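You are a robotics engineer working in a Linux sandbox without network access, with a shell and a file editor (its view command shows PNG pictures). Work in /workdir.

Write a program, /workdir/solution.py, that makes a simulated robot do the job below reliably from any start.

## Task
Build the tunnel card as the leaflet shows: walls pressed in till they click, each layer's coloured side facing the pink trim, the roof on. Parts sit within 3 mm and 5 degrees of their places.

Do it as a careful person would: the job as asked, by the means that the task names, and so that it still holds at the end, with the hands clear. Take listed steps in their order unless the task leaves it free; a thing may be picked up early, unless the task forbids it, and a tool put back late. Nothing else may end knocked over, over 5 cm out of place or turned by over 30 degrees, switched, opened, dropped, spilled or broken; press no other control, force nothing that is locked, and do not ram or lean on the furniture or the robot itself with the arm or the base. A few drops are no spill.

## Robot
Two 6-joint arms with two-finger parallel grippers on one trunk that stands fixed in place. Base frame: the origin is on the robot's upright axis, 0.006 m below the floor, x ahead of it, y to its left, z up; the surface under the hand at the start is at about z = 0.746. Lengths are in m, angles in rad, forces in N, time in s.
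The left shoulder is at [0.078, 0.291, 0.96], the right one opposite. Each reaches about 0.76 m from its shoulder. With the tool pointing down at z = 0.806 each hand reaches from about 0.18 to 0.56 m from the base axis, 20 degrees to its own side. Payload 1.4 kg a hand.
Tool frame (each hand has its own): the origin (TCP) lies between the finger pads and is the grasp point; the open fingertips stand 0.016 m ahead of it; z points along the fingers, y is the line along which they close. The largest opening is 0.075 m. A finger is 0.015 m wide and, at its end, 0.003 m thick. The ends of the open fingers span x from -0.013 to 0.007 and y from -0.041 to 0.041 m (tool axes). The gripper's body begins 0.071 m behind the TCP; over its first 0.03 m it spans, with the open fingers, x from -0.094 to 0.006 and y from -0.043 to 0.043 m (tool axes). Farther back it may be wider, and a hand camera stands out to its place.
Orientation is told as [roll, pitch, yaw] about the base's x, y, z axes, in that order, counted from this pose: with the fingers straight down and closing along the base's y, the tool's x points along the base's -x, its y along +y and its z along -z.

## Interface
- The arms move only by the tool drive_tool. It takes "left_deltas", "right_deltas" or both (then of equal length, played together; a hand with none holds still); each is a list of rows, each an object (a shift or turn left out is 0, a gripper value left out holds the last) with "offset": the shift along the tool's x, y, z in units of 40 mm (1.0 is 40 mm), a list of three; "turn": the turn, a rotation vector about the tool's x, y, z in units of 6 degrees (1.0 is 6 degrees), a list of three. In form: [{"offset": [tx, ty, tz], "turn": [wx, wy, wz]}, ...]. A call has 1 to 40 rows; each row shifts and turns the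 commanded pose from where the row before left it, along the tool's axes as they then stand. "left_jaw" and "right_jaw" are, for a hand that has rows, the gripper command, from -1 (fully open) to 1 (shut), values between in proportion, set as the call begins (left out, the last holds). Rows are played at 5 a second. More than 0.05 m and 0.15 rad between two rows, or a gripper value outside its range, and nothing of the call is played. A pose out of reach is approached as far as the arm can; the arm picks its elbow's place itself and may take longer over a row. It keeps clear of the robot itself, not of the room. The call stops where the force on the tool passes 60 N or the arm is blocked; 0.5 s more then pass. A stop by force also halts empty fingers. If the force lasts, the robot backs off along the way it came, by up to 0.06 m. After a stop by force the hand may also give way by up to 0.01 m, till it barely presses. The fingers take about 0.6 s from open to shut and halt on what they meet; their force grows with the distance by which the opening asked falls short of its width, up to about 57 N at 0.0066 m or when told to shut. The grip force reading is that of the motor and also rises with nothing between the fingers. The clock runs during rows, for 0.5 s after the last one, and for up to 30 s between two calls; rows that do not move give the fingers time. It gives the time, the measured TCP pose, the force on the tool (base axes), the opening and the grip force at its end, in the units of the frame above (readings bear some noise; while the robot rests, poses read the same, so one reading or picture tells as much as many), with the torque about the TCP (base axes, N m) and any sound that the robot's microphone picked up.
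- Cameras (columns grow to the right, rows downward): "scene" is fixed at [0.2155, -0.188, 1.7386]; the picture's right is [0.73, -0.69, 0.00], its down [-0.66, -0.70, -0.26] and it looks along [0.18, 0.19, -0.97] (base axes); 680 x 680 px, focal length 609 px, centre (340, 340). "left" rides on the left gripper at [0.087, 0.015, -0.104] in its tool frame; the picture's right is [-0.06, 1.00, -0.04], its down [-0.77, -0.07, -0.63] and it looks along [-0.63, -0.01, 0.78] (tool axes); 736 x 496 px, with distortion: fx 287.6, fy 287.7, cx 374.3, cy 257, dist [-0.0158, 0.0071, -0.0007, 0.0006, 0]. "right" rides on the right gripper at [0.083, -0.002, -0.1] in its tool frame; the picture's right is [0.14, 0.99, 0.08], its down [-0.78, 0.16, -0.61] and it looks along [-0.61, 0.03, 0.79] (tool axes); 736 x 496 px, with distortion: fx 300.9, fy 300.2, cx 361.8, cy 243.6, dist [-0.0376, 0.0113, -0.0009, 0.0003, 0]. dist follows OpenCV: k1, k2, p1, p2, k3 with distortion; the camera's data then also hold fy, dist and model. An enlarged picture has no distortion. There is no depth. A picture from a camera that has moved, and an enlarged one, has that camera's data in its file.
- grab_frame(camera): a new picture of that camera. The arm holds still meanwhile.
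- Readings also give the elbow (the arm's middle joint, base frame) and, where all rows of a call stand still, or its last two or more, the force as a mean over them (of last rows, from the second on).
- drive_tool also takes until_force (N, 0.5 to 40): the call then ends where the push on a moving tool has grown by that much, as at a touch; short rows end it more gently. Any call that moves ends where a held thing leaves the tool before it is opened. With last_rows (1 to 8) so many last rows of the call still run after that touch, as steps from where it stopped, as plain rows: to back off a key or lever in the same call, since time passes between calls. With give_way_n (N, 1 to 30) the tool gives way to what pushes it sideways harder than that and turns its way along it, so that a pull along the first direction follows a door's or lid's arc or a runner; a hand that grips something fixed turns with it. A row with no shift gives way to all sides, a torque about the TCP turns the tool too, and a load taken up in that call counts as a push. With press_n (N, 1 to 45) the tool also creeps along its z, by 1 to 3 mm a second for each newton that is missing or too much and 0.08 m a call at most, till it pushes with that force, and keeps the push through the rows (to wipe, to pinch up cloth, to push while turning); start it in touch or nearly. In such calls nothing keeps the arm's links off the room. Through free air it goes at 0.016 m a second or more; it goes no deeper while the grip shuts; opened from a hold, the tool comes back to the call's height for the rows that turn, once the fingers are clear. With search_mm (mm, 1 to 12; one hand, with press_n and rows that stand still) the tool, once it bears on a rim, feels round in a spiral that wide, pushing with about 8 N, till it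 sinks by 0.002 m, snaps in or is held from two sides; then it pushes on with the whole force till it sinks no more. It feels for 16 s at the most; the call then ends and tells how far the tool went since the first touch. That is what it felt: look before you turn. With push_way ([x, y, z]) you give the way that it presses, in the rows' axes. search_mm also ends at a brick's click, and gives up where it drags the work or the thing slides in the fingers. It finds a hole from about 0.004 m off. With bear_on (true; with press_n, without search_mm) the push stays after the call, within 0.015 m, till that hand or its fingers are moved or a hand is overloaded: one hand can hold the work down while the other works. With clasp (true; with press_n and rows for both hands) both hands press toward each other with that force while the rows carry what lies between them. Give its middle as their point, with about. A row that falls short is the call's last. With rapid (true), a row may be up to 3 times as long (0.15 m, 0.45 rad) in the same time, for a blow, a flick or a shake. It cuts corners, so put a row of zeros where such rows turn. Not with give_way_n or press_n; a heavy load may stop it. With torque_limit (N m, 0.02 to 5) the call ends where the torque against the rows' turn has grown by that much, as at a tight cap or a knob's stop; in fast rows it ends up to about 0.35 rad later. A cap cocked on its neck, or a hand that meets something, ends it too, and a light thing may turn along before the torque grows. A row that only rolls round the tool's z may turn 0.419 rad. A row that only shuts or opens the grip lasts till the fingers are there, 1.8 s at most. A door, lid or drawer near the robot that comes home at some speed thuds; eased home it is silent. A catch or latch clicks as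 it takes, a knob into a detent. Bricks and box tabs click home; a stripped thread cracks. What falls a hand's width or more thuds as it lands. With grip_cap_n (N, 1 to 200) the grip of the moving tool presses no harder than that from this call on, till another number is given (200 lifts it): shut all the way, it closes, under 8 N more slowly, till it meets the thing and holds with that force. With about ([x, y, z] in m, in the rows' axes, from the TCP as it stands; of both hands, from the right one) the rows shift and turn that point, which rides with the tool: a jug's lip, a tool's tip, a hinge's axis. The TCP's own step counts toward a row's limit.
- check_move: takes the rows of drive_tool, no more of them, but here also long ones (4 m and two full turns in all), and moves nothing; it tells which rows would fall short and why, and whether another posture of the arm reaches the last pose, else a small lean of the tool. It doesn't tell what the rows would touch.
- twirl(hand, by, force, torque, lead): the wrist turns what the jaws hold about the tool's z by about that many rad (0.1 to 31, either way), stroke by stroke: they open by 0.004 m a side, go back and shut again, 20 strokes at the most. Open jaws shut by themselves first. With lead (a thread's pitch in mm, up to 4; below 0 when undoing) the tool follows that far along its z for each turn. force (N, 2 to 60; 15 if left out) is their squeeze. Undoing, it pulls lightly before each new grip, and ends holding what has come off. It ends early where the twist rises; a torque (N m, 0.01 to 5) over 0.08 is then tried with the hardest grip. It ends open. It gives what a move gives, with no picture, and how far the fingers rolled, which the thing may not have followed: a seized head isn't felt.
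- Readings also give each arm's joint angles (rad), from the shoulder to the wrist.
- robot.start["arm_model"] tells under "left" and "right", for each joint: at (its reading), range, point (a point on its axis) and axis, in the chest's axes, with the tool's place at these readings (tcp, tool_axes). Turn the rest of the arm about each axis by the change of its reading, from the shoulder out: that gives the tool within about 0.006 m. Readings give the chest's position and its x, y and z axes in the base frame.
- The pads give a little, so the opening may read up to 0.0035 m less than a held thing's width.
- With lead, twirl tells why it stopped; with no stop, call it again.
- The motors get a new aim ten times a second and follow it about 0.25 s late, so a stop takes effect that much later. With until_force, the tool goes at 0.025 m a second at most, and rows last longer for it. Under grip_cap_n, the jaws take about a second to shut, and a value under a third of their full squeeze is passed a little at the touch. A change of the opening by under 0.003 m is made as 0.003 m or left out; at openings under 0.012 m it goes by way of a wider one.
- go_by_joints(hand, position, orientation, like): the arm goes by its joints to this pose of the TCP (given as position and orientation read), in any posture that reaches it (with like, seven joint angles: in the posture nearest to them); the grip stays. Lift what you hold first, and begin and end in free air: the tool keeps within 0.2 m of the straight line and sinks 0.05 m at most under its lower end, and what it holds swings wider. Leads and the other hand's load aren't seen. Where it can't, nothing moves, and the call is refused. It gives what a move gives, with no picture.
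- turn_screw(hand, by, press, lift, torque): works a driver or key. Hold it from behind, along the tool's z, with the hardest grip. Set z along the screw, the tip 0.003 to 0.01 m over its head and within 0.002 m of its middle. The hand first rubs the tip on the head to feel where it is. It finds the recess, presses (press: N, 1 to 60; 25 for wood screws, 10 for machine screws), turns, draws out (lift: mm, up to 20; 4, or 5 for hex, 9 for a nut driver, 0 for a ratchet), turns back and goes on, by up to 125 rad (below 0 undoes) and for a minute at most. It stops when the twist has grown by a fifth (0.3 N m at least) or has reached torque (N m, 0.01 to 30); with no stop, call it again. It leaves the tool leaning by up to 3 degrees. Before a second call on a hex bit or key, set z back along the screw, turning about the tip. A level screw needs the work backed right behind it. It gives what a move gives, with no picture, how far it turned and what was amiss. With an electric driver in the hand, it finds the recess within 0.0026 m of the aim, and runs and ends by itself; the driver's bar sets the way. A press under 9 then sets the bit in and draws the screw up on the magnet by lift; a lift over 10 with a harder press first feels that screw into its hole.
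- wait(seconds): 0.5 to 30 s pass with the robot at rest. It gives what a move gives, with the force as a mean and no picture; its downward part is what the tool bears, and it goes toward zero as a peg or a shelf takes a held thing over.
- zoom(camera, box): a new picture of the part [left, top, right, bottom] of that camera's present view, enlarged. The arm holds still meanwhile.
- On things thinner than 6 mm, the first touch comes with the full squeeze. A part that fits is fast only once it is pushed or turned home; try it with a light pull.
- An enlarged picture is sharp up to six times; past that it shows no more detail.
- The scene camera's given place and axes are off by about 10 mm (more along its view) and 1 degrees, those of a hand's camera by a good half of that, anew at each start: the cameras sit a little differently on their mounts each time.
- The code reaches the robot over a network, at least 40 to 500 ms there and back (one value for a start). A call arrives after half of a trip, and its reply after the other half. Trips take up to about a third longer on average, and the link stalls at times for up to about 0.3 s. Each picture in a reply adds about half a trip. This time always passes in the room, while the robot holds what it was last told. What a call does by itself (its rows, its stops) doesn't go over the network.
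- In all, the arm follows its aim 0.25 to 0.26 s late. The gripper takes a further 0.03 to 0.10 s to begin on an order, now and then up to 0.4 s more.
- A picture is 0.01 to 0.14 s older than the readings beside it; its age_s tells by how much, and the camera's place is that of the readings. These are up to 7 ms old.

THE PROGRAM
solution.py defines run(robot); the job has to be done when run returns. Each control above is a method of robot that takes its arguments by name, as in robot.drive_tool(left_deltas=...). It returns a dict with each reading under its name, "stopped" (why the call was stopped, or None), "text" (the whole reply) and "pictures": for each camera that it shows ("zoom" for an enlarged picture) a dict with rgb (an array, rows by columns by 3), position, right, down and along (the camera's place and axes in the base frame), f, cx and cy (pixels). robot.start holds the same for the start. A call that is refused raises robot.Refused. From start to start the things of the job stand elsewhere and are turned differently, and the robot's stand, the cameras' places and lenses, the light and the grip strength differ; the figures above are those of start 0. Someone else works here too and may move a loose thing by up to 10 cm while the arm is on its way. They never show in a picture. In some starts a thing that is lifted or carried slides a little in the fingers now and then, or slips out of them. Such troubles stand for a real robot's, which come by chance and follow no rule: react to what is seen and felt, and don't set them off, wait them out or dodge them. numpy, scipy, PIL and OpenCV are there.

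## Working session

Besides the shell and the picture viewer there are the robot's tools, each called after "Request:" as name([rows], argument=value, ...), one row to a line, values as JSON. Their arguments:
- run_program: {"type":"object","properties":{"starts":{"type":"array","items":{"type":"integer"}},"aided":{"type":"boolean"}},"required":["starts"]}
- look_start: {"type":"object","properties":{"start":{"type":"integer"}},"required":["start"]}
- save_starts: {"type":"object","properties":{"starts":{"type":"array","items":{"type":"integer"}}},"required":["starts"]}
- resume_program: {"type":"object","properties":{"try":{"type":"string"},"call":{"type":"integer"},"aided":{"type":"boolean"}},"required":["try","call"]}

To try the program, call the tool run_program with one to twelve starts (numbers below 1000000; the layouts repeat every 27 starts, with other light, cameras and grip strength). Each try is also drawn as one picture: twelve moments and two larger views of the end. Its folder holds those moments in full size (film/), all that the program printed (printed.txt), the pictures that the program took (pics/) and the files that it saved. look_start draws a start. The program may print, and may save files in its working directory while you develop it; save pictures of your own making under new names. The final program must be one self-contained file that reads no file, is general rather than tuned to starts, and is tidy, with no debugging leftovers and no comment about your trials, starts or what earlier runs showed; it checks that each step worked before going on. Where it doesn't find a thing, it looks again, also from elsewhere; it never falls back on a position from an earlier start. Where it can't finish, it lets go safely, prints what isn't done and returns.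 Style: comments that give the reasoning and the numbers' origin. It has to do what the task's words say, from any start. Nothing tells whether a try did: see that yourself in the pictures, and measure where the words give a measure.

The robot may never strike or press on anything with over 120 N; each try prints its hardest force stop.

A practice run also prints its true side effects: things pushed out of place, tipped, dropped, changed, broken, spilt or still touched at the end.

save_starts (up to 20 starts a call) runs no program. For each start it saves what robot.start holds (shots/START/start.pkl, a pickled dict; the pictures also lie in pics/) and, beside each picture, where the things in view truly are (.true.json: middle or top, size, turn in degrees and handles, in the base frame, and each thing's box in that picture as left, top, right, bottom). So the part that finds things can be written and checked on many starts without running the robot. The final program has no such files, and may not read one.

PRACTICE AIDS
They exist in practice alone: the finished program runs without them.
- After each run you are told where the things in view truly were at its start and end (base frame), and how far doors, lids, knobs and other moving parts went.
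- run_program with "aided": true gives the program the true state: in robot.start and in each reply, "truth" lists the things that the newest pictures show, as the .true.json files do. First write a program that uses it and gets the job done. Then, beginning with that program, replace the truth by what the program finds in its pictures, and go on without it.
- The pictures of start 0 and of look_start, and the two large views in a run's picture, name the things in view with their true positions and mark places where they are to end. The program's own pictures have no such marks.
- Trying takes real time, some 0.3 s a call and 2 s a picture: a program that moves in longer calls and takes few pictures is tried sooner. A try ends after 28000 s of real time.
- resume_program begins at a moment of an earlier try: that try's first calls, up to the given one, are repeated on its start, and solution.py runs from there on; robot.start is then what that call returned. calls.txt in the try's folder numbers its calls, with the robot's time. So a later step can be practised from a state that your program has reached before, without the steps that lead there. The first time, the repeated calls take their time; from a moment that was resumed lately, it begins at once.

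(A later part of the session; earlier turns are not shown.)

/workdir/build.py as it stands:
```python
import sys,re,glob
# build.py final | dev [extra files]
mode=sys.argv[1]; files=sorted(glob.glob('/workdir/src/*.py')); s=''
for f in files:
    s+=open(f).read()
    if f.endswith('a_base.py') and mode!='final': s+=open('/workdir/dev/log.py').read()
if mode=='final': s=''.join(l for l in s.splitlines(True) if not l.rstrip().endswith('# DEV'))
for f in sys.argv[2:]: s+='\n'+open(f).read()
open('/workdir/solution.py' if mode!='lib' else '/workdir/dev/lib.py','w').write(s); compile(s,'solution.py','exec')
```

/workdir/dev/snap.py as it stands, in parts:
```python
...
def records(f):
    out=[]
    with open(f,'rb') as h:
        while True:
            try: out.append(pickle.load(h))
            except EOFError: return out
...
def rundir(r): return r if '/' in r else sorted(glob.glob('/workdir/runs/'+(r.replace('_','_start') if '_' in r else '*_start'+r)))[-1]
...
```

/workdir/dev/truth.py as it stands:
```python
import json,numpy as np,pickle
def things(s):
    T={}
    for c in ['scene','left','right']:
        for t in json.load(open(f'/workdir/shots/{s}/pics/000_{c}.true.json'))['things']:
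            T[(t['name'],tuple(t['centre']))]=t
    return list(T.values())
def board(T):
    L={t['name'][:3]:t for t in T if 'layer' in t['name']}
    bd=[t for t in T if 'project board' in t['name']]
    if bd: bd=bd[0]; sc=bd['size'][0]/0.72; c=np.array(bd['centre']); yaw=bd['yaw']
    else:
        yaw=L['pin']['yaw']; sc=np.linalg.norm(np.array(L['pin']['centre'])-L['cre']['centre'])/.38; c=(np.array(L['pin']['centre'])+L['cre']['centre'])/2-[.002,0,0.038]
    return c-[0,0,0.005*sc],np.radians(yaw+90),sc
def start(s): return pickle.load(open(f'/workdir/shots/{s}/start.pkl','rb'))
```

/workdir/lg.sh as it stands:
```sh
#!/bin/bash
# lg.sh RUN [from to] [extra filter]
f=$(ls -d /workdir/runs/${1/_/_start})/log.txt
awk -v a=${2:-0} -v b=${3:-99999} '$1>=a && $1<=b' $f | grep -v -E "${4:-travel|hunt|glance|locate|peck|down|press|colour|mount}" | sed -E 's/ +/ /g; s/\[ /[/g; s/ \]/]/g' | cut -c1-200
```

Request:
run_program(starts=[108,109,110,111,112,113,114,115,116,117,118,119], aided=true)

```text
start 108: the program ran to its end; ended at 747 s after 461 calls; force stops 0; side effects: none; picture: runs/062_start108/film.png
truly, at the start (base frame, m): orange sky layer middle [0.38, -0.215, 0.797], turned -94.0 degrees; purple hill layer middle [0.57, 0.143, 0.79], turned -94.0 degrees; teal tree layer middle [0.4, 0.155, 0.793], turned -94.0 degrees; pink tulip layer middle [0.461, -0.22, 0.796], turned -94.0 degrees; cream window layer middle [0.483, 0.149, 0.798], turned -94.0 degrees; tunnel card roof middle [0.549, -0.272, 0.767], turned 83.0 degrees; white grooved wall middle [0.511, 0.269, 0.805], turned 86.0 degrees; white grooved wall middle [0.409, -0.339, 0.805], turned 86.0 degrees; tunnel card base middle [0.472, -0.036, 0.76], turned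 -94.0 degrees; blue project board middle [0.47, -0.035, 0.759], turned -94.0 degrees
truly, at the end (base frame, m): orange sky layer middle [0.503, -0.038, 0.809], turned -96.0 degrees; purple hill layer middle [0.493, -0.037, 0.802], turned -96.0 degrees; teal tree layer middle [0.484, -0.036, 0.804], turned -96.0 degrees; pink tulip layer middle [0.474, -0.036, 0.808], turned -96.0 degrees; cream window layer middle [0.464, -0.035, 0.81], turned -96.0 degrees; tunnel card roof middle [0.484, -0.037, 0.861], turned 84.0 degrees; white grooved wall middle [0.49, 0.025, 0.81], turned 85.0 degrees; white grooved wall middle [0.478, -0.098, 0.809], turned 84.0 degrees; tunnel card base middle [0.476, -0.036, 0.76], turned -96.0 degrees; blue project board middle [0.47, -0.035, 0.759], turned -94.0 degrees
Setback: the teal layer is not in its place.
The tunnel card is built.

start 109: the program ran to its end; ended at 546 s after 357 calls; force stops 0; side effects: none; picture: runs/062_start109/film.png
truly, at the start (base frame, m): orange sky layer middle [0.352, -0.17, 0.783], turned -92.0 degrees; purple hill layer middle [0.526, 0.189, 0.776], turned -92.0 degrees; teal tree layer middle [0.358, 0.195, 0.778], turned -92.0 degrees; pink tulip layer middle [0.432, -0.173, 0.782], turned -92.0 degrees; cream window layer middle [0.438, 0.192, 0.784], turned -92.0 degrees; tunnel card roof middle [0.505, -0.21, 0.754], turned 113.0 degrees; white grooved wall middle [0.454, 0.286, 0.791], turned 77.0 degrees; white grooved wall middle [0.384, -0.292, 0.791], turned 88.0 degrees; tunnel card base middle [0.435, 0.009, 0.746], turned -92.0 degrees; blue project board middle [0.433, 0.01, 0.745], turned -92.0 degrees
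truly, at the end (base frame, m): orange sky layer middle [0.464, 0.011, 0.795], turned -94.0 degrees; purple hill layer middle [0.454, 0.012, 0.788], turned -94.0 degrees; teal tree layer middle [0.446, 0.013, 0.79], turned -95.0 degrees; pink tulip layer middle [0.436, 0.014, 0.793], turned -94.0 degrees; cream window layer middle [0.426, 0.014, 0.795], turned -94.0 degrees; tunnel card roof middle [0.445, 0.013, 0.845], turned -94.0 degrees; white grooved wall middle [0.449, 0.073, 0.794], turned 85.0 degrees; white grooved wall middle [0.44, -0.047, 0.794], turned 86.0 degrees; tunnel card base middle [0.437, 0.013, 0.746], turned -94.0 degrees; blue project board middle [0.433, 0.01, 0.745], turned -92.0 degrees
The tunnel card is built.

start 110: the program ran to its end; ended at 533 s after 316 calls; force stops 0; side effects: none; picture: runs/062_start110/film.png
truly, at the start (base frame, m): orange sky layer middle [0.35, -0.221, 0.799], turned -93.0 degrees; purple hill layer middle [0.534, 0.14, 0.791], turned -93.0 degrees; teal tree layer middle [0.363, 0.149, 0.794], turned -93.0 degrees; pink tulip layer middle [0.431, -0.225, 0.797], turned -93.0 degrees; cream window layer middle [0.448, 0.145, 0.799], turned -93.0 degrees; tunnel card roof middle [0.517, -0.259, 0.769], turned -93.0 degrees; white grooved wall middle [0.472, 0.265, 0.806], turned 87.0 degrees; white grooved wall middle [0.381, -0.345, 0.806], turned 87.0 degrees; tunnel card base middle [0.438, -0.04, 0.761], turned -93.0 degrees; blue project board middle [0.436, -0.04, 0.76], turned -93.0 degrees
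truly, at the end (base frame, m): orange sky layer middle [0.464, -0.042, 0.81], turned -93.0 degrees; purple hill layer middle [0.455, -0.041, 0.803], turned -93.0 degrees; teal tree layer middle [0.447, -0.04, 0.805], turned -93.0 degrees; pink tulip layer middle [0.436, -0.04, 0.809], turned -93.0 degrees; cream window layer middle [0.427, -0.039, 0.811], turned -93.0 degrees; tunnel card roof middle [0.445, -0.04, 0.861], turned 87.0 degrees; white grooved wall middle [0.449, 0.021, 0.81], turned 87.0 degrees; white grooved wall middle [0.442, -0.102, 0.81], turned 87.0 degrees; tunnel card base middle [0.438, -0.04, 0.761], turned -93.0 degrees; blue project board middle [0.436, -0.04, 0.76], turned -93.0 degrees
The tunnel card is built.

start 111: the program ran to its end; ended at 499 s after 301 calls; force stops 0; side effects: none; picture: runs/062_start111/film.png
truly, at the start (base frame, m): orange sky layer middle [0.39, -0.247, 0.794], turned -84.0 degrees; purple hill layer middle [0.52, 0.144, 0.786], turned -84.0 degrees; teal tree layer middle [0.348, 0.127, 0.789], turned -84.0 degrees; pink tulip layer middle [0.474, -0.238, 0.792], turned -84.0 degrees; cream window layer middle [0.432, 0.135, 0.794], turned -84.0 degrees; tunnel card roof middle [0.566, -0.259, 0.763], turned -84.0 degrees; white grooved wall middle [0.422, 0.285, 0.801], turned 90.0 degrees; white grooved wall middle [0.442, -0.366, 0.801], turned 96.0 degrees; tunnel card base middle [0.453, -0.052, 0.755], turned -84.0 degrees; blue project board middle [0.451, -0.052, 0.754], turned -84.0 degrees
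truly, at the end (base frame, m): orange sky layer middle [0.481, -0.049, 0.805], turned -84.0 degrees; purple hill layer middle [0.471, -0.051, 0.798], turned -84.0 degrees; teal tree layer middle [0.462, -0.052, 0.801], turned -84.0 degrees; pink tulip layer middle [0.451, -0.052, 0.804], turned -84.0 degrees; cream window layer middle [0.442, -0.054, 0.806], turned -84.0 degrees; tunnel card roof middle [0.461, -0.052, 0.857], turned -84.0 degrees; white grooved wall middle [0.455, 0.01, 0.805], turned 96.0 degrees; white grooved wall middle [0.467, -0.114, 0.805], turned 96.0 degrees; tunnel card base middle [0.453, -0.053, 0.755], turned -84.0 degrees; blue project board middle [0.451, -0.052, 0.754], turned -84.0 degrees
The tunnel card is built.

start 112: the program ran to its end; ended at 632 s after 356 calls; force stops 0; side effects: none; picture: runs/062_start112/film.png
truly, at the start (base frame, m): orange sky layer middle [0.315, -0.2, 0.787], turned -97.0 degrees; purple hill layer middle [0.511, 0.133, 0.78], turned -97.0 degrees; teal tree layer middle [0.35, 0.151, 0.783], turned -97.0 degrees; pink tulip layer middle [0.393, -0.209, 0.786], turned -97.0 degrees; cream window layer middle [0.429, 0.142, 0.788], turned -97.0 degrees; tunnel card roof middle [0.473, -0.246, 0.759], turned -97.0 degrees; white grooved wall middle [0.46, 0.255, 0.794], turned 83.0 degrees; white grooved wall middle [0.338, -0.32, 0.794], turned 83.0 degrees; tunnel card base middle [0.41, -0.033, 0.751], turned -97.0 degrees; blue project board middle [0.408, -0.033, 0.75], turned -97.0 degrees
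truly, at the end (base frame, m): orange sky layer middle [0.426, -0.034, 0.798], turned -93.0 degrees; purple hill layer middle [0.417, -0.033, 0.792], turned -93.0 degrees; teal tree layer middle [0.408, -0.032, 0.794], turned -93.0 degrees; pink tulip layer middle [0.399, -0.032, 0.797], turned -93.0 degrees; cream window layer middle [0.39, -0.032, 0.799], turned -93.0 degrees; tunnel card roof middle [0.409, -0.032, 0.847], turned -93.0 degrees; white grooved wall middle [0.411, 0.026, 0.798], turned 88.0 degrees; white grooved wall middle [0.406, -0.091, 0.798], turned 87.0 degrees; tunnel card base middle [0.401, -0.032, 0.751], turned -93.0 degrees; blue project board middle [0.408, -0.033, 0.75], turned -97.0 degrees
The tunnel card is built.

start 113: the program ran to its end; ended at 434 s after 305 calls; force stops 0; side effects: none; picture: runs/062_start113/film.png
truly, at the start (base frame, m): orange sky layer middle [0.366, -0.279, 0.793], turned -87.0 degrees; purple hill layer middle [0.51, 0.106, 0.785], turned -87.0 degrees; teal tree layer middle [0.337, 0.096, 0.788], turned -87.0 degrees; pink tulip layer middle [0.448, -0.274, 0.792], turned -87.0 degrees; cream window layer middle [0.422, 0.101, 0.794], turned -87.0 degrees; tunnel card roof middle [0.533, -0.324, 0.762], turned 100.0 degrees; white grooved wall middle [0.434, 0.225, 0.8], turned 93.0 degrees; white grooved wall middle [0.41, -0.4, 0.8], turned 93.0 degrees; tunnel card base middle [0.434, -0.087, 0.754], turned -87.0 degrees; blue project board middle [0.432, -0.087, 0.753], turned -87.0 degrees; beech feed block middle [0.324, 0.685, 0.767], turned -52.0 degrees; black hand wheel middle [0.463, 0.679, 0.784], turned -86.0 degrees; black bearing clamp middle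 [0.323, 0.769, 0.749], turned -83.0 degrees; silver bearing block middle [0.32, 0.819, 0.76], turned -86.0 degrees; tunnel card leaflet middle [0.705, -0.071, 0.873], turned -90.0 degrees; parts rest middle [0.458, 0.772, 0.752], turned -87.0 degrees
truly, at the end (base frame, m): orange sky layer middle [0.462, -0.087, 0.805], turned -87.0 degrees; purple hill layer middle [0.452, -0.086, 0.797], turned -87.0 degrees; teal tree layer middle [0.443, -0.087, 0.8], turned -87.0 degrees; pink tulip layer middle [0.432, -0.088, 0.803], turned -87.0 degrees; cream window layer middle [0.423, -0.088, 0.805], turned -87.0 degrees; tunnel card roof middle [0.442, -0.087, 0.856], turned 93.0 degrees; white grooved wall middle [0.438, -0.025, 0.804], turned 93.0 degrees; white grooved wall middle [0.445, -0.149, 0.804], turned 93.0 degrees; tunnel card base middle [0.434, -0.088, 0.754], turned -87.0 degrees; blue project board middle [0.432, -0.087, 0.753], turned -87.0 degrees
The tunnel card is built.

start 114: the program ran to its end; ended at 528 s after 291 calls; force stops 0; side effects: none; picture: runs/062_start114/film.png
truly, at the start (base frame, m): orange sky layer middle [0.358, -0.216, 0.796], turned -94.0 degrees; purple hill layer middle [0.549, 0.144, 0.788], turned -94.0 degrees; teal tree layer middle [0.379, 0.155, 0.791], turned -94.0 degrees; pink tulip layer middle [0.443, -0.221, 0.794], turned -94.0 degrees; cream window layer middle [0.46, 0.149, 0.796], turned -94.0 degrees; tunnel card roof middle [0.529, -0.256, 0.765], turned -94.0 degrees; white grooved wall middle [0.489, 0.27, 0.803], turned 86.0 degrees; white grooved wall middle [0.391, -0.34, 0.803], turned 86.0 degrees; tunnel card base middle [0.452, -0.036, 0.758], turned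 -94.0 degrees; blue project board middle [0.45, -0.036, 0.757], turned -94.0 degrees; tunnel card leaflet middle [0.715, -0.091, 0.877], turned -95.0 degrees
truly, at the end (base frame, m): orange sky layer middle [0.477, -0.037, 0.807], turned -92.0 degrees; purple hill layer middle [0.467, -0.037, 0.8], turned -92.0 degrees; teal tree layer middle [0.458, -0.036, 0.802], turned -93.0 degrees; pink tulip layer middle [0.448, -0.036, 0.806], turned -92.0 degrees; cream window layer middle [0.438, -0.036, 0.808], turned -92.0 degrees; tunnel card roof middle [0.457, -0.037, 0.858], turned -92.0 degrees; white grooved wall middle [0.46, 0.025, 0.807], turned 88.0 degrees; white grooved wall middle [0.455, -0.098, 0.807], turned 88.0 degrees; tunnel card base middle [0.45, -0.036, 0.758], turned -92.0 degrees; blue project board middle [0.45, -0.036, 0.757], turned -94.0 degrees
The tunnel card is built.

start 115: the program ran to its end; ended at 517 s after 326 calls; force stops 0; side effects: none; picture: runs/062_start115/film.png
truly, at the start (base frame, m): orange sky layer middle [0.37, -0.33, 0.791], turned -93.0 degrees; purple hill layer middle [0.549, 0.024, 0.784], turned -93.0 degrees; teal tree layer middle [0.383, 0.031, 0.786], turned -93.0 degrees; pink tulip layer middle [0.452, -0.334, 0.79], turned -93.0 degrees; cream window layer middle [0.463, 0.027, 0.792], turned -93.0 degrees; tunnel card roof middle [0.536, -0.366, 0.762], turned -93.0 degrees; white grooved wall middle [0.502, 0.145, 0.798], turned 88.0 degrees; white grooved wall middle [0.392, -0.427, 0.798], turned 88.0 degrees; tunnel card base middle [0.457, -0.153, 0.754], turned -93.0 degrees; blue project board middle [0.456, -0.153, 0.753], turned -93.0 degrees; beech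 feed block middle [0.437, 0.585, 0.768], turned -133.0 degrees; black hand wheel middle [0.565, 0.603, 0.785], turned -92.0 degrees; black bearing clamp middle [0.435, 0.71, 0.749], turned -89.0 degrees; silver bearing block middle [0.437, 0.76, 0.761], turned -92.0 degrees; parts rest middle [0.57, 0.698, 0.753], turned -93.0 degrees
truly, at the end (base frame, m): orange sky layer middle [0.484, -0.152, 0.802], turned -92.0 degrees; purple hill layer middle [0.475, -0.152, 0.795], turned -92.0 degrees; teal tree layer middle [0.466, -0.152, 0.797], turned -92.0 degrees; pink tulip layer middle [0.456, -0.151, 0.801], turned -92.0 degrees; cream window layer middle [0.446, -0.151, 0.803], turned -92.0 degrees; tunnel card roof middle [0.465, -0.152, 0.852], turned -92.0 degrees; white grooved wall middle [0.467, -0.092, 0.802], turned 88.0 degrees; white grooved wall middle [0.463, -0.212, 0.802], turned 88.0 degrees; tunnel card base middle [0.457, -0.151, 0.754], turned -92.0 degrees; blue project board middle [0.456, -0.153, 0.753], turned -93.0 degrees; beech feed block middle [0.437, 0.585, 0.768], turned -133.0 degrees
The tunnel card is built.

start 116: the program ran to its end; ended at 666 s after 399 calls; force stops 0; side effects: none; picture: runs/062_start116/film.png
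truly, at the start (base frame, m): orange sky layer middle [0.406, -0.31, 0.797], turned -92.0 degrees; purple hill layer middle [0.592, 0.062, 0.79], turned -92.0 degrees; teal tree layer middle [0.417, 0.07, 0.792], turned -92.0 degrees; pink tulip layer middle [0.49, -0.314, 0.796], turned -92.0 degrees; cream window layer middle [0.502, 0.066, 0.798], turned -93.0 degrees; tunnel card roof middle [0.589, -0.345, 0.766], turned -129.0 degrees; white grooved wall middle [0.527, 0.19, 0.805], turned 88.0 degrees; white grooved wall middle [0.44, -0.437, 0.805], turned 88.0 degrees; tunnel card base middle [0.496, -0.124, 0.758], turned -92.0 degrees; blue project board middle [0.494, -0.124, 0.757], turned -92.0 degrees; beech feed block middle [0.493, 0.598, 0.771], turned -116.0 degrees; black bearing clamp middle [0.471, 0.739, 0.753], turned -89.0 degrees; black hand wheel middle [0.602, 0.633, 0.788], turned -91.0 degrees; silver bearing block middle [0.473, 0.789, 0.764], turned -92.0 degrees
truly, at the end (base frame, m): orange sky layer middle [0.503, -0.123, 0.809], turned -90.0 degrees; purple hill layer middle [0.493, -0.123, 0.802], turned -90.0 degrees; teal tree layer middle [0.483, -0.122, 0.804], turned -90.0 degrees; pink tulip layer middle [0.473, -0.122, 0.808], turned -90.0 degrees; cream window layer middle [0.463, -0.123, 0.81], turned -90.0 degrees; tunnel card roof middle [0.484, -0.123, 0.861], turned -90.0 degrees; white grooved wall middle [0.483, -0.06, 0.809], turned 90.0 degrees; white grooved wall middle [0.483, -0.185, 0.809], turned 90.0 degrees; tunnel card base middle [0.475, -0.122, 0.758], turned -90.0 degrees; blue project board middle [0.473, -0.121, 0.757], turned -90.0 degrees; beech feed block middle [0.493, 0.598, 0.771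], turned -116.0 degrees
The tunnel card is built.

start 117: the program ran to its end; ended at 601 s after 397 calls; force stops 0; side effects: none; picture: runs/062_start117/film.png
truly, at the start (base frame, m): orange sky layer middle [0.439, -0.174, 0.798], turned -85.0 degrees; purple hill layer middle [0.571, 0.207, 0.791], turned -85.0 degrees; teal tree layer middle [0.402, 0.192, 0.793], turned -85.0 degrees; pink tulip layer middle [0.522, -0.166, 0.797], turned -85.0 degrees; cream window layer middle [0.482, 0.199, 0.799], turned -85.0 degrees; tunnel card roof middle [0.607, -0.199, 0.768], turned -119.0 degrees; white grooved wall middle [0.477, 0.295, 0.805], turned 93.0 degrees; white grooved wall middle [0.49, -0.29, 0.805], turned 95.0 degrees; tunnel card base middle [0.503, 0.017, 0.76], turned -85.0 degrees; blue project board middle [0.501, 0.016, 0.759], turned -85.0 degrees
truly, at the end (base frame, m): orange sky layer middle [0.506, 0.011, 0.809], turned -90.0 degrees; purple hill layer middle [0.496, 0.011, 0.802], turned -90.0 degrees; teal tree layer middle [0.487, 0.011, 0.805], turned -90.0 degrees; pink tulip layer middle [0.477, 0.011, 0.808], turned -90.0 degrees; cream window layer middle [0.468, 0.01, 0.81], turned -90.0 degrees; tunnel card roof middle [0.487, 0.01, 0.86], turned -90.0 degrees; white grooved wall middle [0.486, 0.071, 0.809], turned 90.0 degrees; white grooved wall middle [0.487, -0.05, 0.809], turned 90.0 degrees; tunnel card base middle [0.479, 0.011, 0.76], turned -90.0 degrees; blue project board middle [0.476, 0.013, 0.759], turned -88.0 degrees
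The tunnel card is built.

start 118: the program ran to its end; ended at 313 s after 161 calls; force stops 0; side effects: none; picture: runs/062_start118/film.png
truly, at the start (base frame, m): orange sky layer middle [0.403, -0.275, 0.792], turned -90.0 degrees; purple hill layer middle [0.56, 0.076, 0.785], turned -90.0 degrees; teal tree layer middle [0.399, 0.076, 0.788], turned -90.0 degrees; pink tulip layer middle [0.482, -0.275, 0.791], turned -90.0 degrees; cream window layer middle [0.476, 0.076, 0.793], turned -90.0 degrees; tunnel card roof middle [0.565, -0.303, 0.764], turned 90.0 degrees; white grooved wall middle [0.496, 0.166, 0.799], turned 98.0 degrees; white grooved wall middle [0.441, -0.39, 0.799], turned 90.0 degrees; beech feed block middle [0.453, 0.705, 0.77], turned -48.0 degrees; black hand wheel middle [0.552, 0.663, 0.787], turned -92.0 degrees; black bearing clamp middle [0.417, 0.761, 0.752], turned -87.0 degrees; silver bearing block middle [0.417, 0.811, 0.763], turned -90.0 degrees
truly, at the end (base frame, m): orange sky layer middle [0.528, -0.101, 0.792], turned -89.0 degrees; purple hill layer middle [0.56, 0.076, 0.785], turned -90.0 degrees; teal tree layer middle [0.399, 0.076, 0.788], turned -90.0 degrees; pink tulip layer middle [0.482, -0.275, 0.791], turned -90.0 degrees; cream window layer middle [0.476, 0.076, 0.793], turned -90.0 degrees; tunnel card roof middle [0.565, -0.303, 0.764], turned 90.0 degrees; white grooved wall middle [0.474, -0.049, 0.803], turned 73.0 degrees; white grooved wall middle [0.439, -0.16, 0.803], turned 72.0 degrees; tunnel card base middle [0.449, -0.102, 0.756], turned -107.0 degrees; blue project board middle [0.478, -0.1, 0.755], turned -90.0 degrees
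Setback: the right hand has run into something.
Setback: the right hand has run into something.
Setback: the right hand has run into something.
Setback: the right hand has run into something.
Setback: the right hand has run into something.
Not built in: orange layer, purple layer, teal layer, pink layer, cream layer, roof

start 119: the program ran to its end; ended at 689 s after 438 calls; force stops 0; side effects: none; picture: runs/062_start119/film.png
truly, at the start (base frame, m): orange sky layer middle [0.395, -0.132, 0.791], turned -89.0 degrees; purple hill layer middle [0.556, 0.245, 0.784], turned -89.0 degrees; teal tree layer middle [0.384, 0.242, 0.786], turned -89.0 degrees; pink tulip layer middle [0.478, -0.13, 0.79], turned -89.0 degrees; cream window layer middle [0.469, 0.243, 0.792], turned -89.0 degrees; tunnel card roof middle [0.574, -0.179, 0.76], turned -68.0 degrees; white grooved wall middle [0.486, 0.366, 0.798], turned 91.0 degrees; white grooved wall middle [0.436, -0.254, 0.798], turned 91.0 degrees; tunnel card base middle [0.472, 0.056, 0.753], turned -89.0 degrees; blue project board middle [0.47, 0.056, 0.752], turned -89.0 degrees
truly, at the end (base frame, m): orange sky layer middle [0.477, 0.048, 0.803], turned -94.0 degrees; purple hill layer middle [0.468, 0.049, 0.795], turned -94.0 degrees; teal tree layer middle [0.458, 0.049, 0.798], turned -94.0 degrees; pink tulip layer middle [0.449, 0.05, 0.801], turned -94.0 degrees; cream window layer middle [0.439, 0.05, 0.803], turned -94.0 degrees; tunnel card roof middle [0.457, 0.048, 0.854], turned -94.0 degrees; white grooved wall middle [0.462, 0.111, 0.802], turned 86.0 degrees; white grooved wall middle [0.453, -0.013, 0.802], turned 86.0 degrees; tunnel card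 base middle [0.45, 0.05, 0.753], turned -94.0 degrees; blue project board middle [0.447, 0.053, 0.752], turned -92.0 degrees
The tunnel card is built.
```

```bash
cd /workdir; python3 dev/sum.py 062 | cut -c1-420; tail -qn1 runs/062*/printed.txt | cut -c1-80
```

```text
108 lef:2 P12/1/1 w106(0.83 2 0 -5 -0 -1 -0) rig:0 P18/1/1 ora:0 wide166(0.425) pur:1 tea:0 p245(0.89 0.3 0.2 55.9 1.6 -0.3 0.2) loosen p259(0.81 1.8 0.1 0.4 -0.7 0.3 -1.3) !259<teal layer is not in its place> p270(0.85 2.0 0.6 1.0 0.3 0.0 -0.9) p274(0.90 2.0 0.6 1.0 0.1 -0.1 -1.1) p286(0.73 1.4 0.0 0.5 -0.8 0.4 -0.7) p301(0.77 1.9 0.6 0.2 -1.5 -0.0 -1.0) w331(0.32 -5 44 6 18 -0 1) pin:1 p353(0.93 -1.0 0.4 23.4 -0.4 
109 lef:1 P18/1/1 rig:0 P15/1/1 ora:0 pur:1 tea:0 pin:0 p251(0.96 0.1 0.3 81.4 -0.1 -1.6 0.2) loosen p265(0.96 0.6 -0.1 84.7 -2.9 -4.4 0.1) loosen cre:0 roo:0 P6/1/0
110 lef:0 P12/1/1 rig:1 P18/0/1 ora:0 pur:1 tea:0 w244(0.89 -3 0 0 0 0 0) pin:0 cre:0 roo:0 P6/1/0
111 lef:0 P21/2/1 rig:1 P12/1/1 ora:0 pur:0 tea:0 pin:0 cre:0 roo:0 P6/1/0
112 lef:0 P15/0/1 rig:0 P12/1/1 ora:0 pur:0 tea:0 p196(0.87 -0.2 -1.5 86.1 -7.9 1.7 -0.1) loosen p208(0.89 -0.1 0.2 91.8 0.4 0.1 0.1) loosen p229(0.94 1.3 0.1 0.5 -0.6 -0.9 -0.2) pin:0 cre:0 roo:0 P6/1/0
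113 lef:0 P18/1/1 rig:0 P18/0/1 ora:0 pur:0 w170(0.85 -0 3 -0 0 0 -0) tea:0 pin:0 w246(0.41 9 5 -1 3 -0 -5) cre:1 roo:0 P6/0/0
114 w36(0.70 1 0 -3 0 -1 0) lef:0 P9/1/1 rig:0 P12/1/1 ora:0 pur:0 tea:0 pin:0 cre:0 w269(0.95 -0 1 -16 3 -0 -0) roo:0 P6/2/0
115 w36(0.73 2 -0 -4 -0 -1 -0) lef:0 P3/0/1 rig:0 P9/1/1 ora:0 w135(0.81 1 3 0 -0 -0 0) pur:0 tea:0 p187(0.94 0.7 -0.1 38.0 1.0 0.0 -0.1) loosen w234(0.51 8 -0 -1 -1 -0 -4) pin:2 cre:0 roo:0 P6/1/0
116 lef:0 P33/3/1 rig:1 P30/1/1 ora:0 pur:1 tea:0 w312(0.46 15 -3 -2 0 -0 2) pin:1 cre:0 roo:0 P6/1/0
117 w39(0.76 3 0 -6 0 -2 -0) lef:0 P3/1/1 rig:1 P6/1/1 ora:1 pur:0 p177(0.90 0.5 -0.4 50.9 -1.5 -0.0 0.5) loosen tea:0 w249(0.44 8 -3 -0 -0 -0 -1) w269(0.38 5 1 -0 2 -0 4) pin:2 cre:0 roo:0 P6/1/0
118 lef:0 P36/4/1 wide81(0.451) rig:1 P30/2/1 !143<right hand has run into something> !146<right hand has run into something> !149<right hand has run into something> !152<right hand has run into something> !155<right hand has run into something>
119 lef:0 P36/4/1 rig:0 P33/3/1 ora:0 pur:0 tea:0 p214(0.88 -0.1 0.5 92.5 0.5 0.2 0.5) loosen p229(0.94 0.1 0.5 78.7 3.8 0.1 -0.3) loosen p254(0.83 0.0 0.7 51.8 1.5 -0.1 0.3) loosen pin:0 w336(0.59 9 1 -0 1 -0 -4) cre:1 roo:0 P6/2/0
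The tunnel card is built.
The tunnel card is built.
The tunnel card is built.
The tunnel card is built.
The tunnel card is built.
The tunnel card is built.
The tunnel card is built.
The tunnel card is built.
The tunnel card is built.
The tunnel card is built.
Not built in: orange layer, purple layer, teal layer, pink layer, cream layer, r
The tunnel card is built.
```

```bash
cd /workdir; ./lg.sh 062_118 50 150 'locate|peck|scan|  press' | cut -c1-190; cd dev; cat st.py | head -20
```

```text
51 105s watch left wall 0.866 [-0.6 0.37 -3.76 0.1 0.01 -0.14] slid [-0.41 0.07 -0.11 0.06 0.07 -0.01] base [-0.05 0.42 0.08] bend 0.0
51 105s IN left wall 0
63 126s TEXT ['heard: snap'] None
64 129s PRESSED left wall 36 3.535 1
67 133s glance left 0.717 [0.79 -0.43 0.72 0.09 0.15 0.03] 0.924
68 133s glance right 0.925 [0.09 -0.53 1.04 -0.06 -0.02 -0.03] 0.924
70 133s PLACED left wall 0.88 [-0.18 -0.03 0.11 0.03 -0.15 -0.16] base [-0.65 1.22 0.55] bow -0.3
70 133s plan right wall 2.566 right (-2 0 86|t0 to-0)
70 133s travel left 24 0 [-218.66 434.95 261.16]
71 141s travel right 24 2 [-41.98 -315.05 145.87]
73 145s glance right 0.936 [-0.3 0.13 1.84 -0.03 0.23 0.11] 0.925
76 152s closed 10.2 [0.08 -0.67 0.03 0.06 0.01 -0.09]
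77 154s travel right 24 2 [7.94 -61.72 125.81]
78 160s travel left 24 0 [-59.1 77.27 151.28]
80 165s glance left 0.943 [-0.46 0.59 -1.91 0.05 0.14 0.13] 0.924
81 165s wide right 0.451 [3.29 1.4 1.36 0.24 -0.08 -0.37] 0.925
81 165s glance right 0.756 [4.07 -5.11 -3.12 0.14 0. -0.62] 0.925
81 165s watch right wall 0.827 [-6.1 4.16 29.01 -0.85 0.61 0.7] slid [-0.4 -0.59 -0.1 -0.38 0.12 0.07] base [-0.73 1.16 0.52] bend 0.0
84 173s watch right wall 0.871 [0.36 -4.36 4.52 -0.29 -0.2 -0.3] slid [0.11 0.24 -0.03 0.19 -0.06 0.05] base [-0.94 1.26 0.5] bend 0.0
98 193s watch right wall 0.894 [-3.02 -2.26 4.43 -0.09 0.56 -0.11] slid [0.02 0.1 0.07 -0.01 -0.04 0.01] base [-0.91 1.24 0.48] bend 0.0
111 209s watch right wall 0.853 [0.18 0.45 -3.9 0.3 -0.08 0.13] slid [-0.18 0.22 -0.01 0.24 0.1 0.07] base [-0.93 1.2 0.5] bend 0.0
111 209s IN right wall 1
121 227s TEXT ['heard: snap'] None
122 230s PRESSED right wall 30 1.527 1
125 234s glance left 0.927 [0.61 -0.09 0.19 -0.03 -0.09 -0.02] 0.925
126 234s glance right 0.788 [1.53 -2.5 -1.05 0.16 0.1 -0.11] 0.925
128 234s PLACED right wall 0.904 [0.05 0.15 0.16 0.03 -0.04 -0.31] base [-0.81 1.38 0.98] bow 0.016
128 234s plan orange layer 3.764 right (0 0 81|t2 to-90)
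128 234s travel left 24 0 [-218.84 433.33 260.91]
129 242s travel right 24 2 [-82.9 -189.06 141.21]
131 247s glance right 0.942 [-1.38 2.38 2.16 -0.19 0.04 0.25] 0.926
136 257s closed 2.2 [0.2 0.31 -0.18 -0.11 0.02 -0.21]
137 259s travel right 24 2 [28.67 2.11 218.16]
138 264s travel left 24 0 [-99.97 117.27 223.82]
140 268s glance left 0.912 [0.25 -0.47 0.49 -0.08 -0.22 -0.12] 0.926
141 268s glance right 0.891 [-3.71 -3. -1.92 0.03 0.15 -0.65] 0.926
141 268s watch orange layer 0.831 [13.61 12.53 29.84 1.06 -3.14 1.18] slid [-0.31 1.03 -0.14 -0.15 0.11 0.24] base [-0.44 1.35 1.05] bend 0.182
141 268s travel left 24 0 [-218.75 433.1 260.49]
142 275s travel right 24 0 [29.6 0.67 218.31]
143 276s TROUBLE the right hand has run into something
144 278s travel left 24 0 [-218.75 433.1 260.49]
145 280s travel right 24 0 [29.6 0.67 218.31]
146 281s TROUBLE the right hand has run into something
147 283s travel left 24 0 [-218.75 433.1 260.49]
148 284s travel right 24 0 [29.6 0.67 218.31]
149 286s TROUBLE the right hand has run into something
150 287s TEXT ['right hand out of reach, approached as far as the arm can: row 3 (row 3: joint 4 at its end (1 is at the shoulder); short by 0.005 m and 0.0 rad)'] None
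150 287s travel left 24 0 [-218.75 433.1 260.49]
# st.py RUN a b arm [thing]: readings per call
from snap import *
from lib import *
run=rundir(sys.argv[1]); a,b=int(sys.argv[2]),int(sys.argv[3]); h=sys.argv[4]; ST=dict(records(run+'/states.pkl'))
for n,name,k,o in records(run+'/calls.pkl'):
    if a<=n<=b and name=='drive_tool' and h+'_deltas' in k:
        t=o.get('truth',[]); t=t['things'] if isinstance(t,dict) else t
        cmd=ST[n]['arms'][h=='right']['command'][:3,3] if n in ST else 0; p=np.array(o[h+'_position'])*1000
        print(n,len(k[h+'_deltas']),p.round(0),'lag',(cmd-p).round(0),'F',np.round(o[h+'_force']),'op%.1f'%(o[h+'_opening']*1000),*[(np.round(np.array(x['centre'])*1000),x['tilt']) for x in t if any(w in x['name'] for w in sys.argv[5:])])
```

```bash
cd /workdir/dev; python3 - <<'EOF'
from snap import *
from lib import *
run=rundir('062_118'); ST=dict(records(run+'/states.pkl'))
for n,name,k,o in records(run+'/calls.pkl'):
    if 129<=n<=161 and name=='drive_tool' and 'right_deltas' in k:
        p=np.array(o['right_position'])*1000; print(n,len(k['right_deltas']),p.round(0),(ST[n]['arms'][1]['command'][:3,3]-p).round(0) if n in ST else '',o['right_force'],o['right_wrist_torque'],o['right_joint angles'],[x['centre'] for x in o['truth'] if 'base' in x['name']])
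import truth; print(truth.start(0)['arm_model']['right']['range'])
EOF
```

```text
130 17 [ 400. -280.  883.] [ 1.  0. -0.] [1.6, 0.0, 1.9] [0.0, 0.07, 0.05] [-0.035, 0.227, 0.0, 1.96, 0.841, 1.646, 1.517] [[0.479, -0.098, 0.756]]
132 10 [ 406. -278.  828.] [-1.  1. -1.] [0.2, 0.8, 2.2] [-0.01, -0.02, -0.01] [-0.028, 0.36, 0.0, 2.021, 0.672, 1.644, 1.529] [[0.479, -0.098, 0.756]]
133 2 [ 404. -277.  826.] [ 0.  1. -0.] [0.2, 0.0, 2.0] [0.03, 0.05, 0.01] [-0.026, 0.36, 0.0, 2.032, 0.663, 1.644, 1.529] [[0.479, -0.098, 0.756]]
134 2 [ 404. -277.  826.] [1. 1. 1.] [-0.9, 0.5, 0.5] [-0.02, 0.03, 0.01] [-0.026, 0.36, 0.0, 2.032, 0.663, 1.644, 1.529] [[0.479, -0.098, 0.756]]
135 2 [ 405. -277.  827.] [0. 1. 0.] [-3.2, -0.2, 1.1] [-0.03, -0.01, 0.02] [-0.026, 0.361, 0.0, 2.026, 0.667, 1.644, 1.529] [[0.479, -0.098, 0.756]]
136 4 [ 405. -277.  827.] [0. 1. 0.] [-3.9, -0.5, 0.6] [-0.01, -0.02, -0.02] [-0.024, 0.361, 0.0, 2.026, 0.667, 1.644, 1.529] [[0.479, -0.098, 0.756]]
137 6 [ 404. -277.  851.] [ 0. -0.  1.] [0.8, -1.1, -1.6] [-0.03, -0.02, 0.02] [-0.024, 0.312, 0.0, 1.981, 0.761, 1.644, 1.529] [[0.479, -0.098, 0.756]]
138 22 [520. -85. 960.] [ 0. -0.  0.] [-9.7, -3.9, -4.2] [0.2, -0.5, 0.03] [0.379, 0.826, 0.0, 0.749, 1.431, 1.641, 1.913] [[0.479, -0.098, 0.756]]
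143 2 [519. -94. 954.] [-7. -2.  2.] [7.2, 2.3, -1.3] [0.3, -0.8, 0.05] [0.363, 0.822, 0.0, 0.773, 1.433, 1.639, 1.918] [[0.479, -0.098, 0.756]]
144 4 [530. -91. 965.] [-11.  -3.   1.] [2.2, 0.8, -1.9] [0.33, -0.89, 0.01] [0.361, 0.838, 0.0, 0.71, 1.431, 1.639, 1.918] [[0.479, -0.098, 0.756]]
146 3 [518. -94. 954.] [-6. -2.  2.] [6.2, 2.2, -1.4] [0.3, -0.74, -0.03] [0.363, 0.82, 0.0, 0.777, 1.433, 1.637, 1.92] [[0.479, -0.098, 0.756]]
147 4 [529. -91. 964.] [-10.  -3.   2.] [-2.6, -1.0, -5.9] [0.34, -0.95, 0.0] [0.361, 0.836, 0.0, 0.717, 1.433, 1.641, 1.922] [[0.479, -0.098, 0.756]]
149 3 [521. -94. 955.] [-9. -2.  1.] [8.0, 3.8, -1.5] [0.33, -0.82, -0.02] [0.361, 0.826, 0.0, 0.763, 1.433, 1.639, 1.922] [[0.479, -0.098, 0.756]]
150 4 [531. -90. 964.] [0. 0. 0.] [-8.2, -2.9, -5.7] [0.32, -0.89, 0.05] [0.361, 0.841, 0.0, 0.707, 1.431, 1.641, 1.925] [[0.479, -0.098, 0.756]]
152 3 [518. -95. 956.] [0. 0. 0.] [5.6, 2.5, -0.9] [0.27, -0.79, -0.01] [0.361, 0.813, 0.0, 0.782, 1.435, 1.639, 1.927] [[0.479, -0.098, 0.756]]
153 4 [518. -95. 959.] [0. 0. 0.] [6.1, 2.5, -2.2] [0.3, -0.84, 0.02] [0.361, 0.808, 0.0, 0.778, 1.435, 1.639, 1.927] [[0.479, -0.098, 0.756]]
155 2 [516. -95. 958.] [0. 0. 0.] [4.9, 1.8, -2.1] [0.34, -0.88, -0.01] [0.361, 0.803, 0.0, 0.791, 1.435, 1.637, 1.922] [[0.479, -0.098, 0.756]]
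157 13 [ 506. -110.  831.] [ 0. -0.  0.] [-0.2, 1.0, 1.7] [-0.06, 0.02, 0.0] [0.34, 0.897, 0.0, 1.114, 1.145, 1.642, 1.899] [[0.449, -0.102, 0.756]]
158 20 [538. -99. 829.] [2. 1. 1.] [3.9, 1.5, 1.3] [-0.03, 0.02, -0.02] [0.339, 0.962, 0.0, 1.014, 1.091, 1.634, 1.897] [[0.449, -0.102, 0.756]]
159 4 [538. -98. 830.] [1. 0. 0.] [-6.9, -3.1, 0.9] [-0.02, 0.01, 0.02] [0.339, 0.963, 0.0, 1.009, 1.094, 1.634, 1.897] [[0.449, -0.102, 0.756]]
160 9 [ 538. -100.  884.] [1. 2. 1.] [-6.2, -2.0, -1.2] [-0.03, -0.06, 0.02] [0.337, 0.942, 0.0, 0.831, 1.295, 1.632, 1.894] [[0.449, -0.102, 0.756]]
161 19 [ 291. -300.  988.]  [4.5, 1.2, 2.5] [-0.03, -0.09, -0.1] [0.047, -0.239, 0.0, 1.991, 1.141, 1.515, -0.482] [[0.449, -0.102, 0.756]]
[[-2.58309, 3.01942], [-1.53589, 2.05949], [0.0, 0.0], [0.03491, 3.05433], [-1.53589, 1.53589], [0.03491, 3.10669], [-2.05949, 2.05949]]
```

```bash
cd /workdir/dev; python3 - <<'EOF'
from snap import *
from lib import *
for run in sorted(glob.glob('/workdir/runs/062*'))+sorted(glob.glob('/workdir/runs/055*')):
    ST=records(run+'/states.pkl'); C=[c for c in records(run+'/calls.pkl') if c[1]=='drive_tool']; o=[]
    for i,h in enumerate(('left','right')):
        q=np.array([c[3][h+'_joint angles'] for c in C]); tq=np.array([np.linalg.norm(c[3][h+'_wrist_torque']) for c in C]); k=q[:,4].argmax()
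        o+=[ST[-1][1]['arms'][i]['errors'][1][3:],'q4 %.2f tq %.2f'%(q[k,4],tq[k]),'q6 %.2f %.2f'%(q[:,6].min(),q[:,6].max())]
    print(run[-3:],*o)
EOF
cd ..; ./lg.sh 062_108 236 365 'locate|scan|  press|glance|travel' | cut -c1-170
```

```text
108 [ 0.06  0.   -0.01] q4 1.39 tq 0.08 q6 -1.55 0.57 [ 0.05 -0.01 -0.05] q4 1.48 tq 0.02 q6 -1.52 0.74
109 [ 0.03  0.06 -0.03] q4 1.35 tq 0.04 q6 -1.44 0.53 [-0.02  0.02 -0.01] q4 1.31 tq 0.04 q6 -1.29 1.44
110 [ 0.04 -0.03 -0.04] q4 1.32 tq 0.10 q6 -1.42 0.66 [-0.01 -0.04  0.03] q4 1.54 tq 0.04 q6 -1.48 1.64
111 [-0.04 -0.01 -0.02] q4 1.42 tq 0.04 q6 -1.26 0.90 [-0.02 -0.02 -0.  ] q4 1.52 tq 0.06 q6 -1.64 1.82
112 [ 0.02 -0.01 -0.02] q4 1.29 tq 0.04 q6 -1.43 0.57 [0.08 0.05 0.04] q4 1.43 tq 0.00 q6 -1.26 0.78
113 [ 0.05  0.01 -0.08] q4 1.32 tq 0.06 q6 -1.15 1.03 [ 0.02 -0.02  0.04] q4 1.48 tq 0.04 q6 -1.74 0.56
114 [ 0.   -0.02  0.06] q4 1.39 tq 0.06 q6 -1.60 0.53 [ 0.01 -0.02 -0.  ] q4 1.38 tq 0.06 q6 -1.61 0.57
115 [ 0.06  0.01 -0.  ] q4 1.43 tq 0.09 q6 -0.50 0.95 [-0.01 -0.   -0.01] q4 1.53 tq 0.03 q6 -1.57 1.90
116 [-0.02  0.02  0.02] q4 1.44 tq 0.08 q6 -1.33 0.85 [-0.04 -0.02  0.02] q4 1.49 tq 0.07 q6 -1.73 1.74
117 [ 0.04 -0.04 -0.04] q4 1.35 tq 0.08 q6 -1.48 0.69 [-0.04 -0.    0.01] q4 1.45 tq 0.05 q6 -1.00 1.93
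118 [ 0.01  0.01 -0.02] q4 1.46 tq 0.07 q6 -0.56 0.89 [ 0.09 -0.03  0.01] q4 1.44 tq 0.83 q6 -1.02 1.93
119 [ 0.06  0.01 -0.01] q4 1.36 tq 0.07 q6 -1.58 0.42 [ 0.07  0.02 -0.04] q4 1.35 tq 0.10 q6 -1.32 0.85
101 [-0.02  0.02  0.01] q4 1.45 tq 0.07 q6 -1.39 0.79 [-0.02  0.01  0.02] q4 1.52 tq 0.03 q6 -1.27 1.82
102 [ 0.06  0.04 -0.05] q4 1.46 tq 0.09 q6 -0.47 1.00 [ 0.06 -0.03 -0.02] q4 1.47 tq 0.58 q6 -1.48 1.89
103 [ 0.01 -0.02  0.02] q4 1.44 tq 0.11 q6 -1.28 0.90 [ 0.07 -0.02  0.03] q4 1.45 tq 0.13 q6 -1.60 1.88
105 [ 0.  0. -0.] q4 1.43 tq 0.06 q6 -1.54 0.60 [ 0.06 -0.01  0.01] q4 1.44 tq 0.05 q6 -1.61 0.59
107 [-0.03  0.02 -0.04] q4 1.40 tq 0.06 q6 -1.57 0.50 [ 0.07  0.02 -0.02] q4 1.44 tq 0.08 q6 -1.51 0.72
t84 [-0.04 -0.01 -0.02] q4 1.44 tq 0.07 q6 -1.27 0.94 [-0.02 -0.02  0.  ] q4 1.46 tq 0.09 q6 -1.63 1.93
t89 [-0.02  0.01  0.02] q4 1.42 tq 0.02 q6 -1.31 0.89 [-0.03 -0.02  0.02] q4 1.51 tq 0.05 q6 -1.74 1.74
t90 [ 0.04 -0.04 -0.05] q4 1.38 tq 0.08 q6 -1.47 0.67 [-0.04 -0.01  0.01] q4 1.41 tq 0.07 q6 -1.03 1.89
t92 [ 0.06  0.   -0.01] q4 1.39 tq 0.10 q6 -1.58 0.41 [ 0.06  0.02 -0.04] q4 1.41 tq 0.07 q6 -1.32 1.65
t95 [-0.03 -0.01  0.01] q4 1.45 tq 0.07 q6 -1.29 0.84 [ 0.04 -0.02  0.04] q4 1.42 tq 0.05 q6 -1.29 1.81
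t97 [ 0.06  0.01 -0.01] q4 1.42 tq 0.09 q6 -1.35 0.77 [-0.04 -0.   -0.01] q4 1.53 tq 0.08 q6 -1.28 1.83
t99 [0.05 0.   0.03] q4 1.43 tq 0.04 q6 -1.59 0.49 [ 0.07  0.01 -0.04] q4 1.44 tq 0.10 q6 -1.54 0.67
236 330s peck -7.1 [1.15 0.5 -5.64 0.03 -0.46 -0.05] [2.1, 1.0, 2.1]
237 330s peck -8.7 [0.74 0.57 -7.99 0.02 -0.46 -0.05] [3.3, 0.6, 2.1]
239 330s watch teal layer 0.911 [0.06 -0.08 -7.44 0.16 -0.52 0.11] slid [-1.55 0.3 0.03 0.09 0.02 0.28] base [1.28 -0.35 -0.03] bend 0.54
239 330s IN teal layer 0
245 335s PLACED teal layer 0.886 [0.34 0.2 55.9 1.55 -0.27 0.24] base [1.39 -0.39 -0.03] bow 0.102
249 346s closed 2.3 [0.07 0.1 0.23 -0.01 0.13 0.12]
251 348s LOOSEN teal layer [0.3 -0.68 61.69 -0.26 -0.02 -0.12]
252 349s TEXT ['heard: pop'] None
257 352s by parts [0.35 0.35 0.35 0.35 0.36 0.36 0.36 0.36]
259 352s by parts [0.52 0.53 0.53 0.53 0.53 0.53 0.53 0.54]
259 352s PLACED teal layer 0.811 [1.82 0.08 0.39 -0.68 0.29 -1.26] base [3.58 0.19 -1.29] bow 4.277
259 352s TROUBLE the teal layer is not in its place
270 393s PLACED teal layer 0.848 [1.99 0.62 0.98 0.32 0.04 -0.93] base [3.59 0.28 -1.3] bow 3.453
274 393s PLACED teal layer 0.896 [2. 0.64 0.97 0.06 -0.06 -1.12] base [3.59 0.29 -1.31] bow 3.292
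279 411s STROKE (10 33 112|t40 to88) 19.9 [1.18 0.9 5.7] [-2.1, -2.0, 8.6]
284 413s by parts [0.39 0.41 0.41 0.41 0.41 0.41 0.41 0.42]
286 413s PLACED teal layer 0.735 [1.45 0.01 0.49 -0.83 0.36 -0.67] base [3.78 0.53 -1.3] bow 4.038
294 442s STROKE (10 37 113|t30 to88) 20.0 [1.16 0.92 6.46] [5.1, 1.2, 9.3]
299 444s by parts [0.44 0.44 0.44 0.44 0.44 0.44 0.45 0.45]
301 444s PLACED teal layer 0.765 [1.88 0.61 0.16 -1.51 -0.04 -1.02] base [3.78 0.82 -1.25] bow 7.029
301 444s plan pink layer 3.963 right (0 0 81|t34 to90)
307 477s closed 2.3 [1.03 -0.4 -0.16 0.14 0.1 0.01]
312 487s watch pink layer 0.902 [0.76 -0.28 29.67 0.34 -0.13 1.] slid [-0.21 0.57 0.08 0.01 -0.02 0.09] base [3.65 1.2 -1.24] bend 0.136
315 490s watch pink layer 0.918 [-0.62 -0.03 6.85 -0.22 0.33 -0.82] slid [0.22 0.16 -0.17 -0.06 0.09 -0.12] base [3.65 1.02 -1.18] bend 0.115
316 492s peck 1.7 [-1.1 -1.4 1.65 -0.22 0.33 -0.88] [7.5, 3.2, 1.0]
317 493s peck 4.4 [2.16 1.2 4.41 -0.06 -0.31 -0.36] [2.1, 1.0, 2.3]
318 494s peck 1.4 [-0.98 -0.83 1.37 -0.32 0.21 -0.28] [6.1, 3.1, 1.0]
319 495s peck 2.5 [0.97 -0. 2.46 -0.02 -0.1 0.28] [6.0, 3.1, 1.5]
320 496s peck 1.9 [0.67 -0.12 1.86 -0.01 -0.1 0.4] [6.2, 2.0, 1.0]
321 497s peck 1.8 [-1.4 0.55 1.84 -0.03 0.02 0.09] [9.1, 4.3, 0.9]
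322 498s peck 1.7 [-1.12 0.22 1.72 0.08 -0.07 0.02] [1.0, 0.7, -0.4]
323 499s peck 0.1 [-0.36 -0.32 0.9 0.08 -0.07 -0.09] [-3.4, -2.6, -0.6]
324 500s peck -1.5 [0.25 0.71 0.37 0.2 -0.12 -0.01] [-3.2, -2.0, 0.9]
325 501s peck -3.1 [1.16 1. -2.1 0.2 -0.12 -0.01] [3.5, 1.5, 3.7]
326 502s peck -4.7 [1.15 1.47 -3.23 0.37 -0.12 0.09] [4.8, 2.8, 4.0]
327 503s peck -6.3 [1.38 2.09 -4.81 0.59 -0.22 -0.04] [-4.9, -2.2, -0.2]
328 504s peck -7.9 [0.79 2.67 -5.82 0.6 -0.13 0.14] [2.7, 2.2, 3.1]
329 505s peck -9.5 [0.74 1.98 -7.24 0.48 -0.13 0.03] [3.1, 1.3, 2.9]
331 505s watch pink layer 0.322 [-5.16 47.78 -0.69 19.04 -0.23 1.08] slid [-4.93 43.95 5.99 18.46 -0.17 0.97] base [3.77 1. -1.13] bend 2.842
335 512s watch pink layer 0.927 [1.46 -0.44 3.9 -0.32 -0.13 -0.47] slid [0.4 0.7 -0.86 0.17 -0.09 0.05] base [3.83 0.74 -1.18] bend 0.216
336 514s peck 3.5 [0.91 -1.13 3.51 -0.31 -0.13 -0.33] [-3.9, -1.3, -2.1]
337 515s peck 3.8 [0.4 -1.25 3.84 -0.36 -0.12 -0.16] [-3.1, 0.0, -2.3]
338 516s peck 4.2 [-0.3 -0.69 4.17 -0.17 0.06 0.08] [3.0, 1.1, 1.0]
339 517s peck 3.1 [0.48 -0.08 3.12 0.05 0.01 0.03] [-0.3, 0.3, 1.6]
340 518s peck 1.4 [-0.27 -0.2 1.4 -0.06 0.11 0.1] [1.2, 0.4, 1.9]
341 519s peck -0.2 [-0.79 -0.99 -1.73 -0.16 0.3 0.06] [-2.7, -0.4, 0.3]
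342 520s peck -1.8 [-0.45 -0.71 -2.67 -0.05 0.2 0.05] [0.9, 0.2, 1.8]
343 521s peck -3.4 [-0.15 0.06 -4.54 0.06 0.1 0.1] [3.2, 2.3, 2.1]
344 522s peck -5.0 [-0.28 0.55 -5.98 0.06 0.1 0.1] [1.9, 1.2, 1.7]
345 523s peck -6.6 [0.21 -0.32 -7.82 0.06 0.1 -0.02] [2.6, 1.9, 2.1]
347 523s watch pink layer 0.875 [-0.1 -0.33 -7.56 -0.07 0.09 -0.22] slid [-0.12 -0.37 0. -0.03 -0.04 -0.32] base [3.87 0.7 -1.19] bend 0.324
347 523s IN pink layer 1
353 529s by parts [0.48 0.48 0.48 0.48 0.48 0.48 0.48 0.48]
353 529s by parts [0.38 0.38 0.39 0.39 0.39 0.39 0.39 0.39]
353 529s PLACED pink layer 0.926 [-1. 0.38 23.41 -0.43 -0.17 0.79] base [4. 0.52 -1.32] bow -0.121
359 562s PRESSED pink layer 6 9.054 0
364 565s by parts [0.59 0.59 0.59 0.59 0.59 0.59 0.59 0.59]
364 565s by parts [0.44 0.44 0.44 0.44 0.44 0.44 0.44 0.44]
364 565s PLACED pink layer 0.947 [-0.17 0.86 0.07 0.08 0.59 -0.58] base [3.99 0.62 -1.3] bow 0.222
364 565s plan cream layer 4.707 left (0 0 81|t42 to-90)
```

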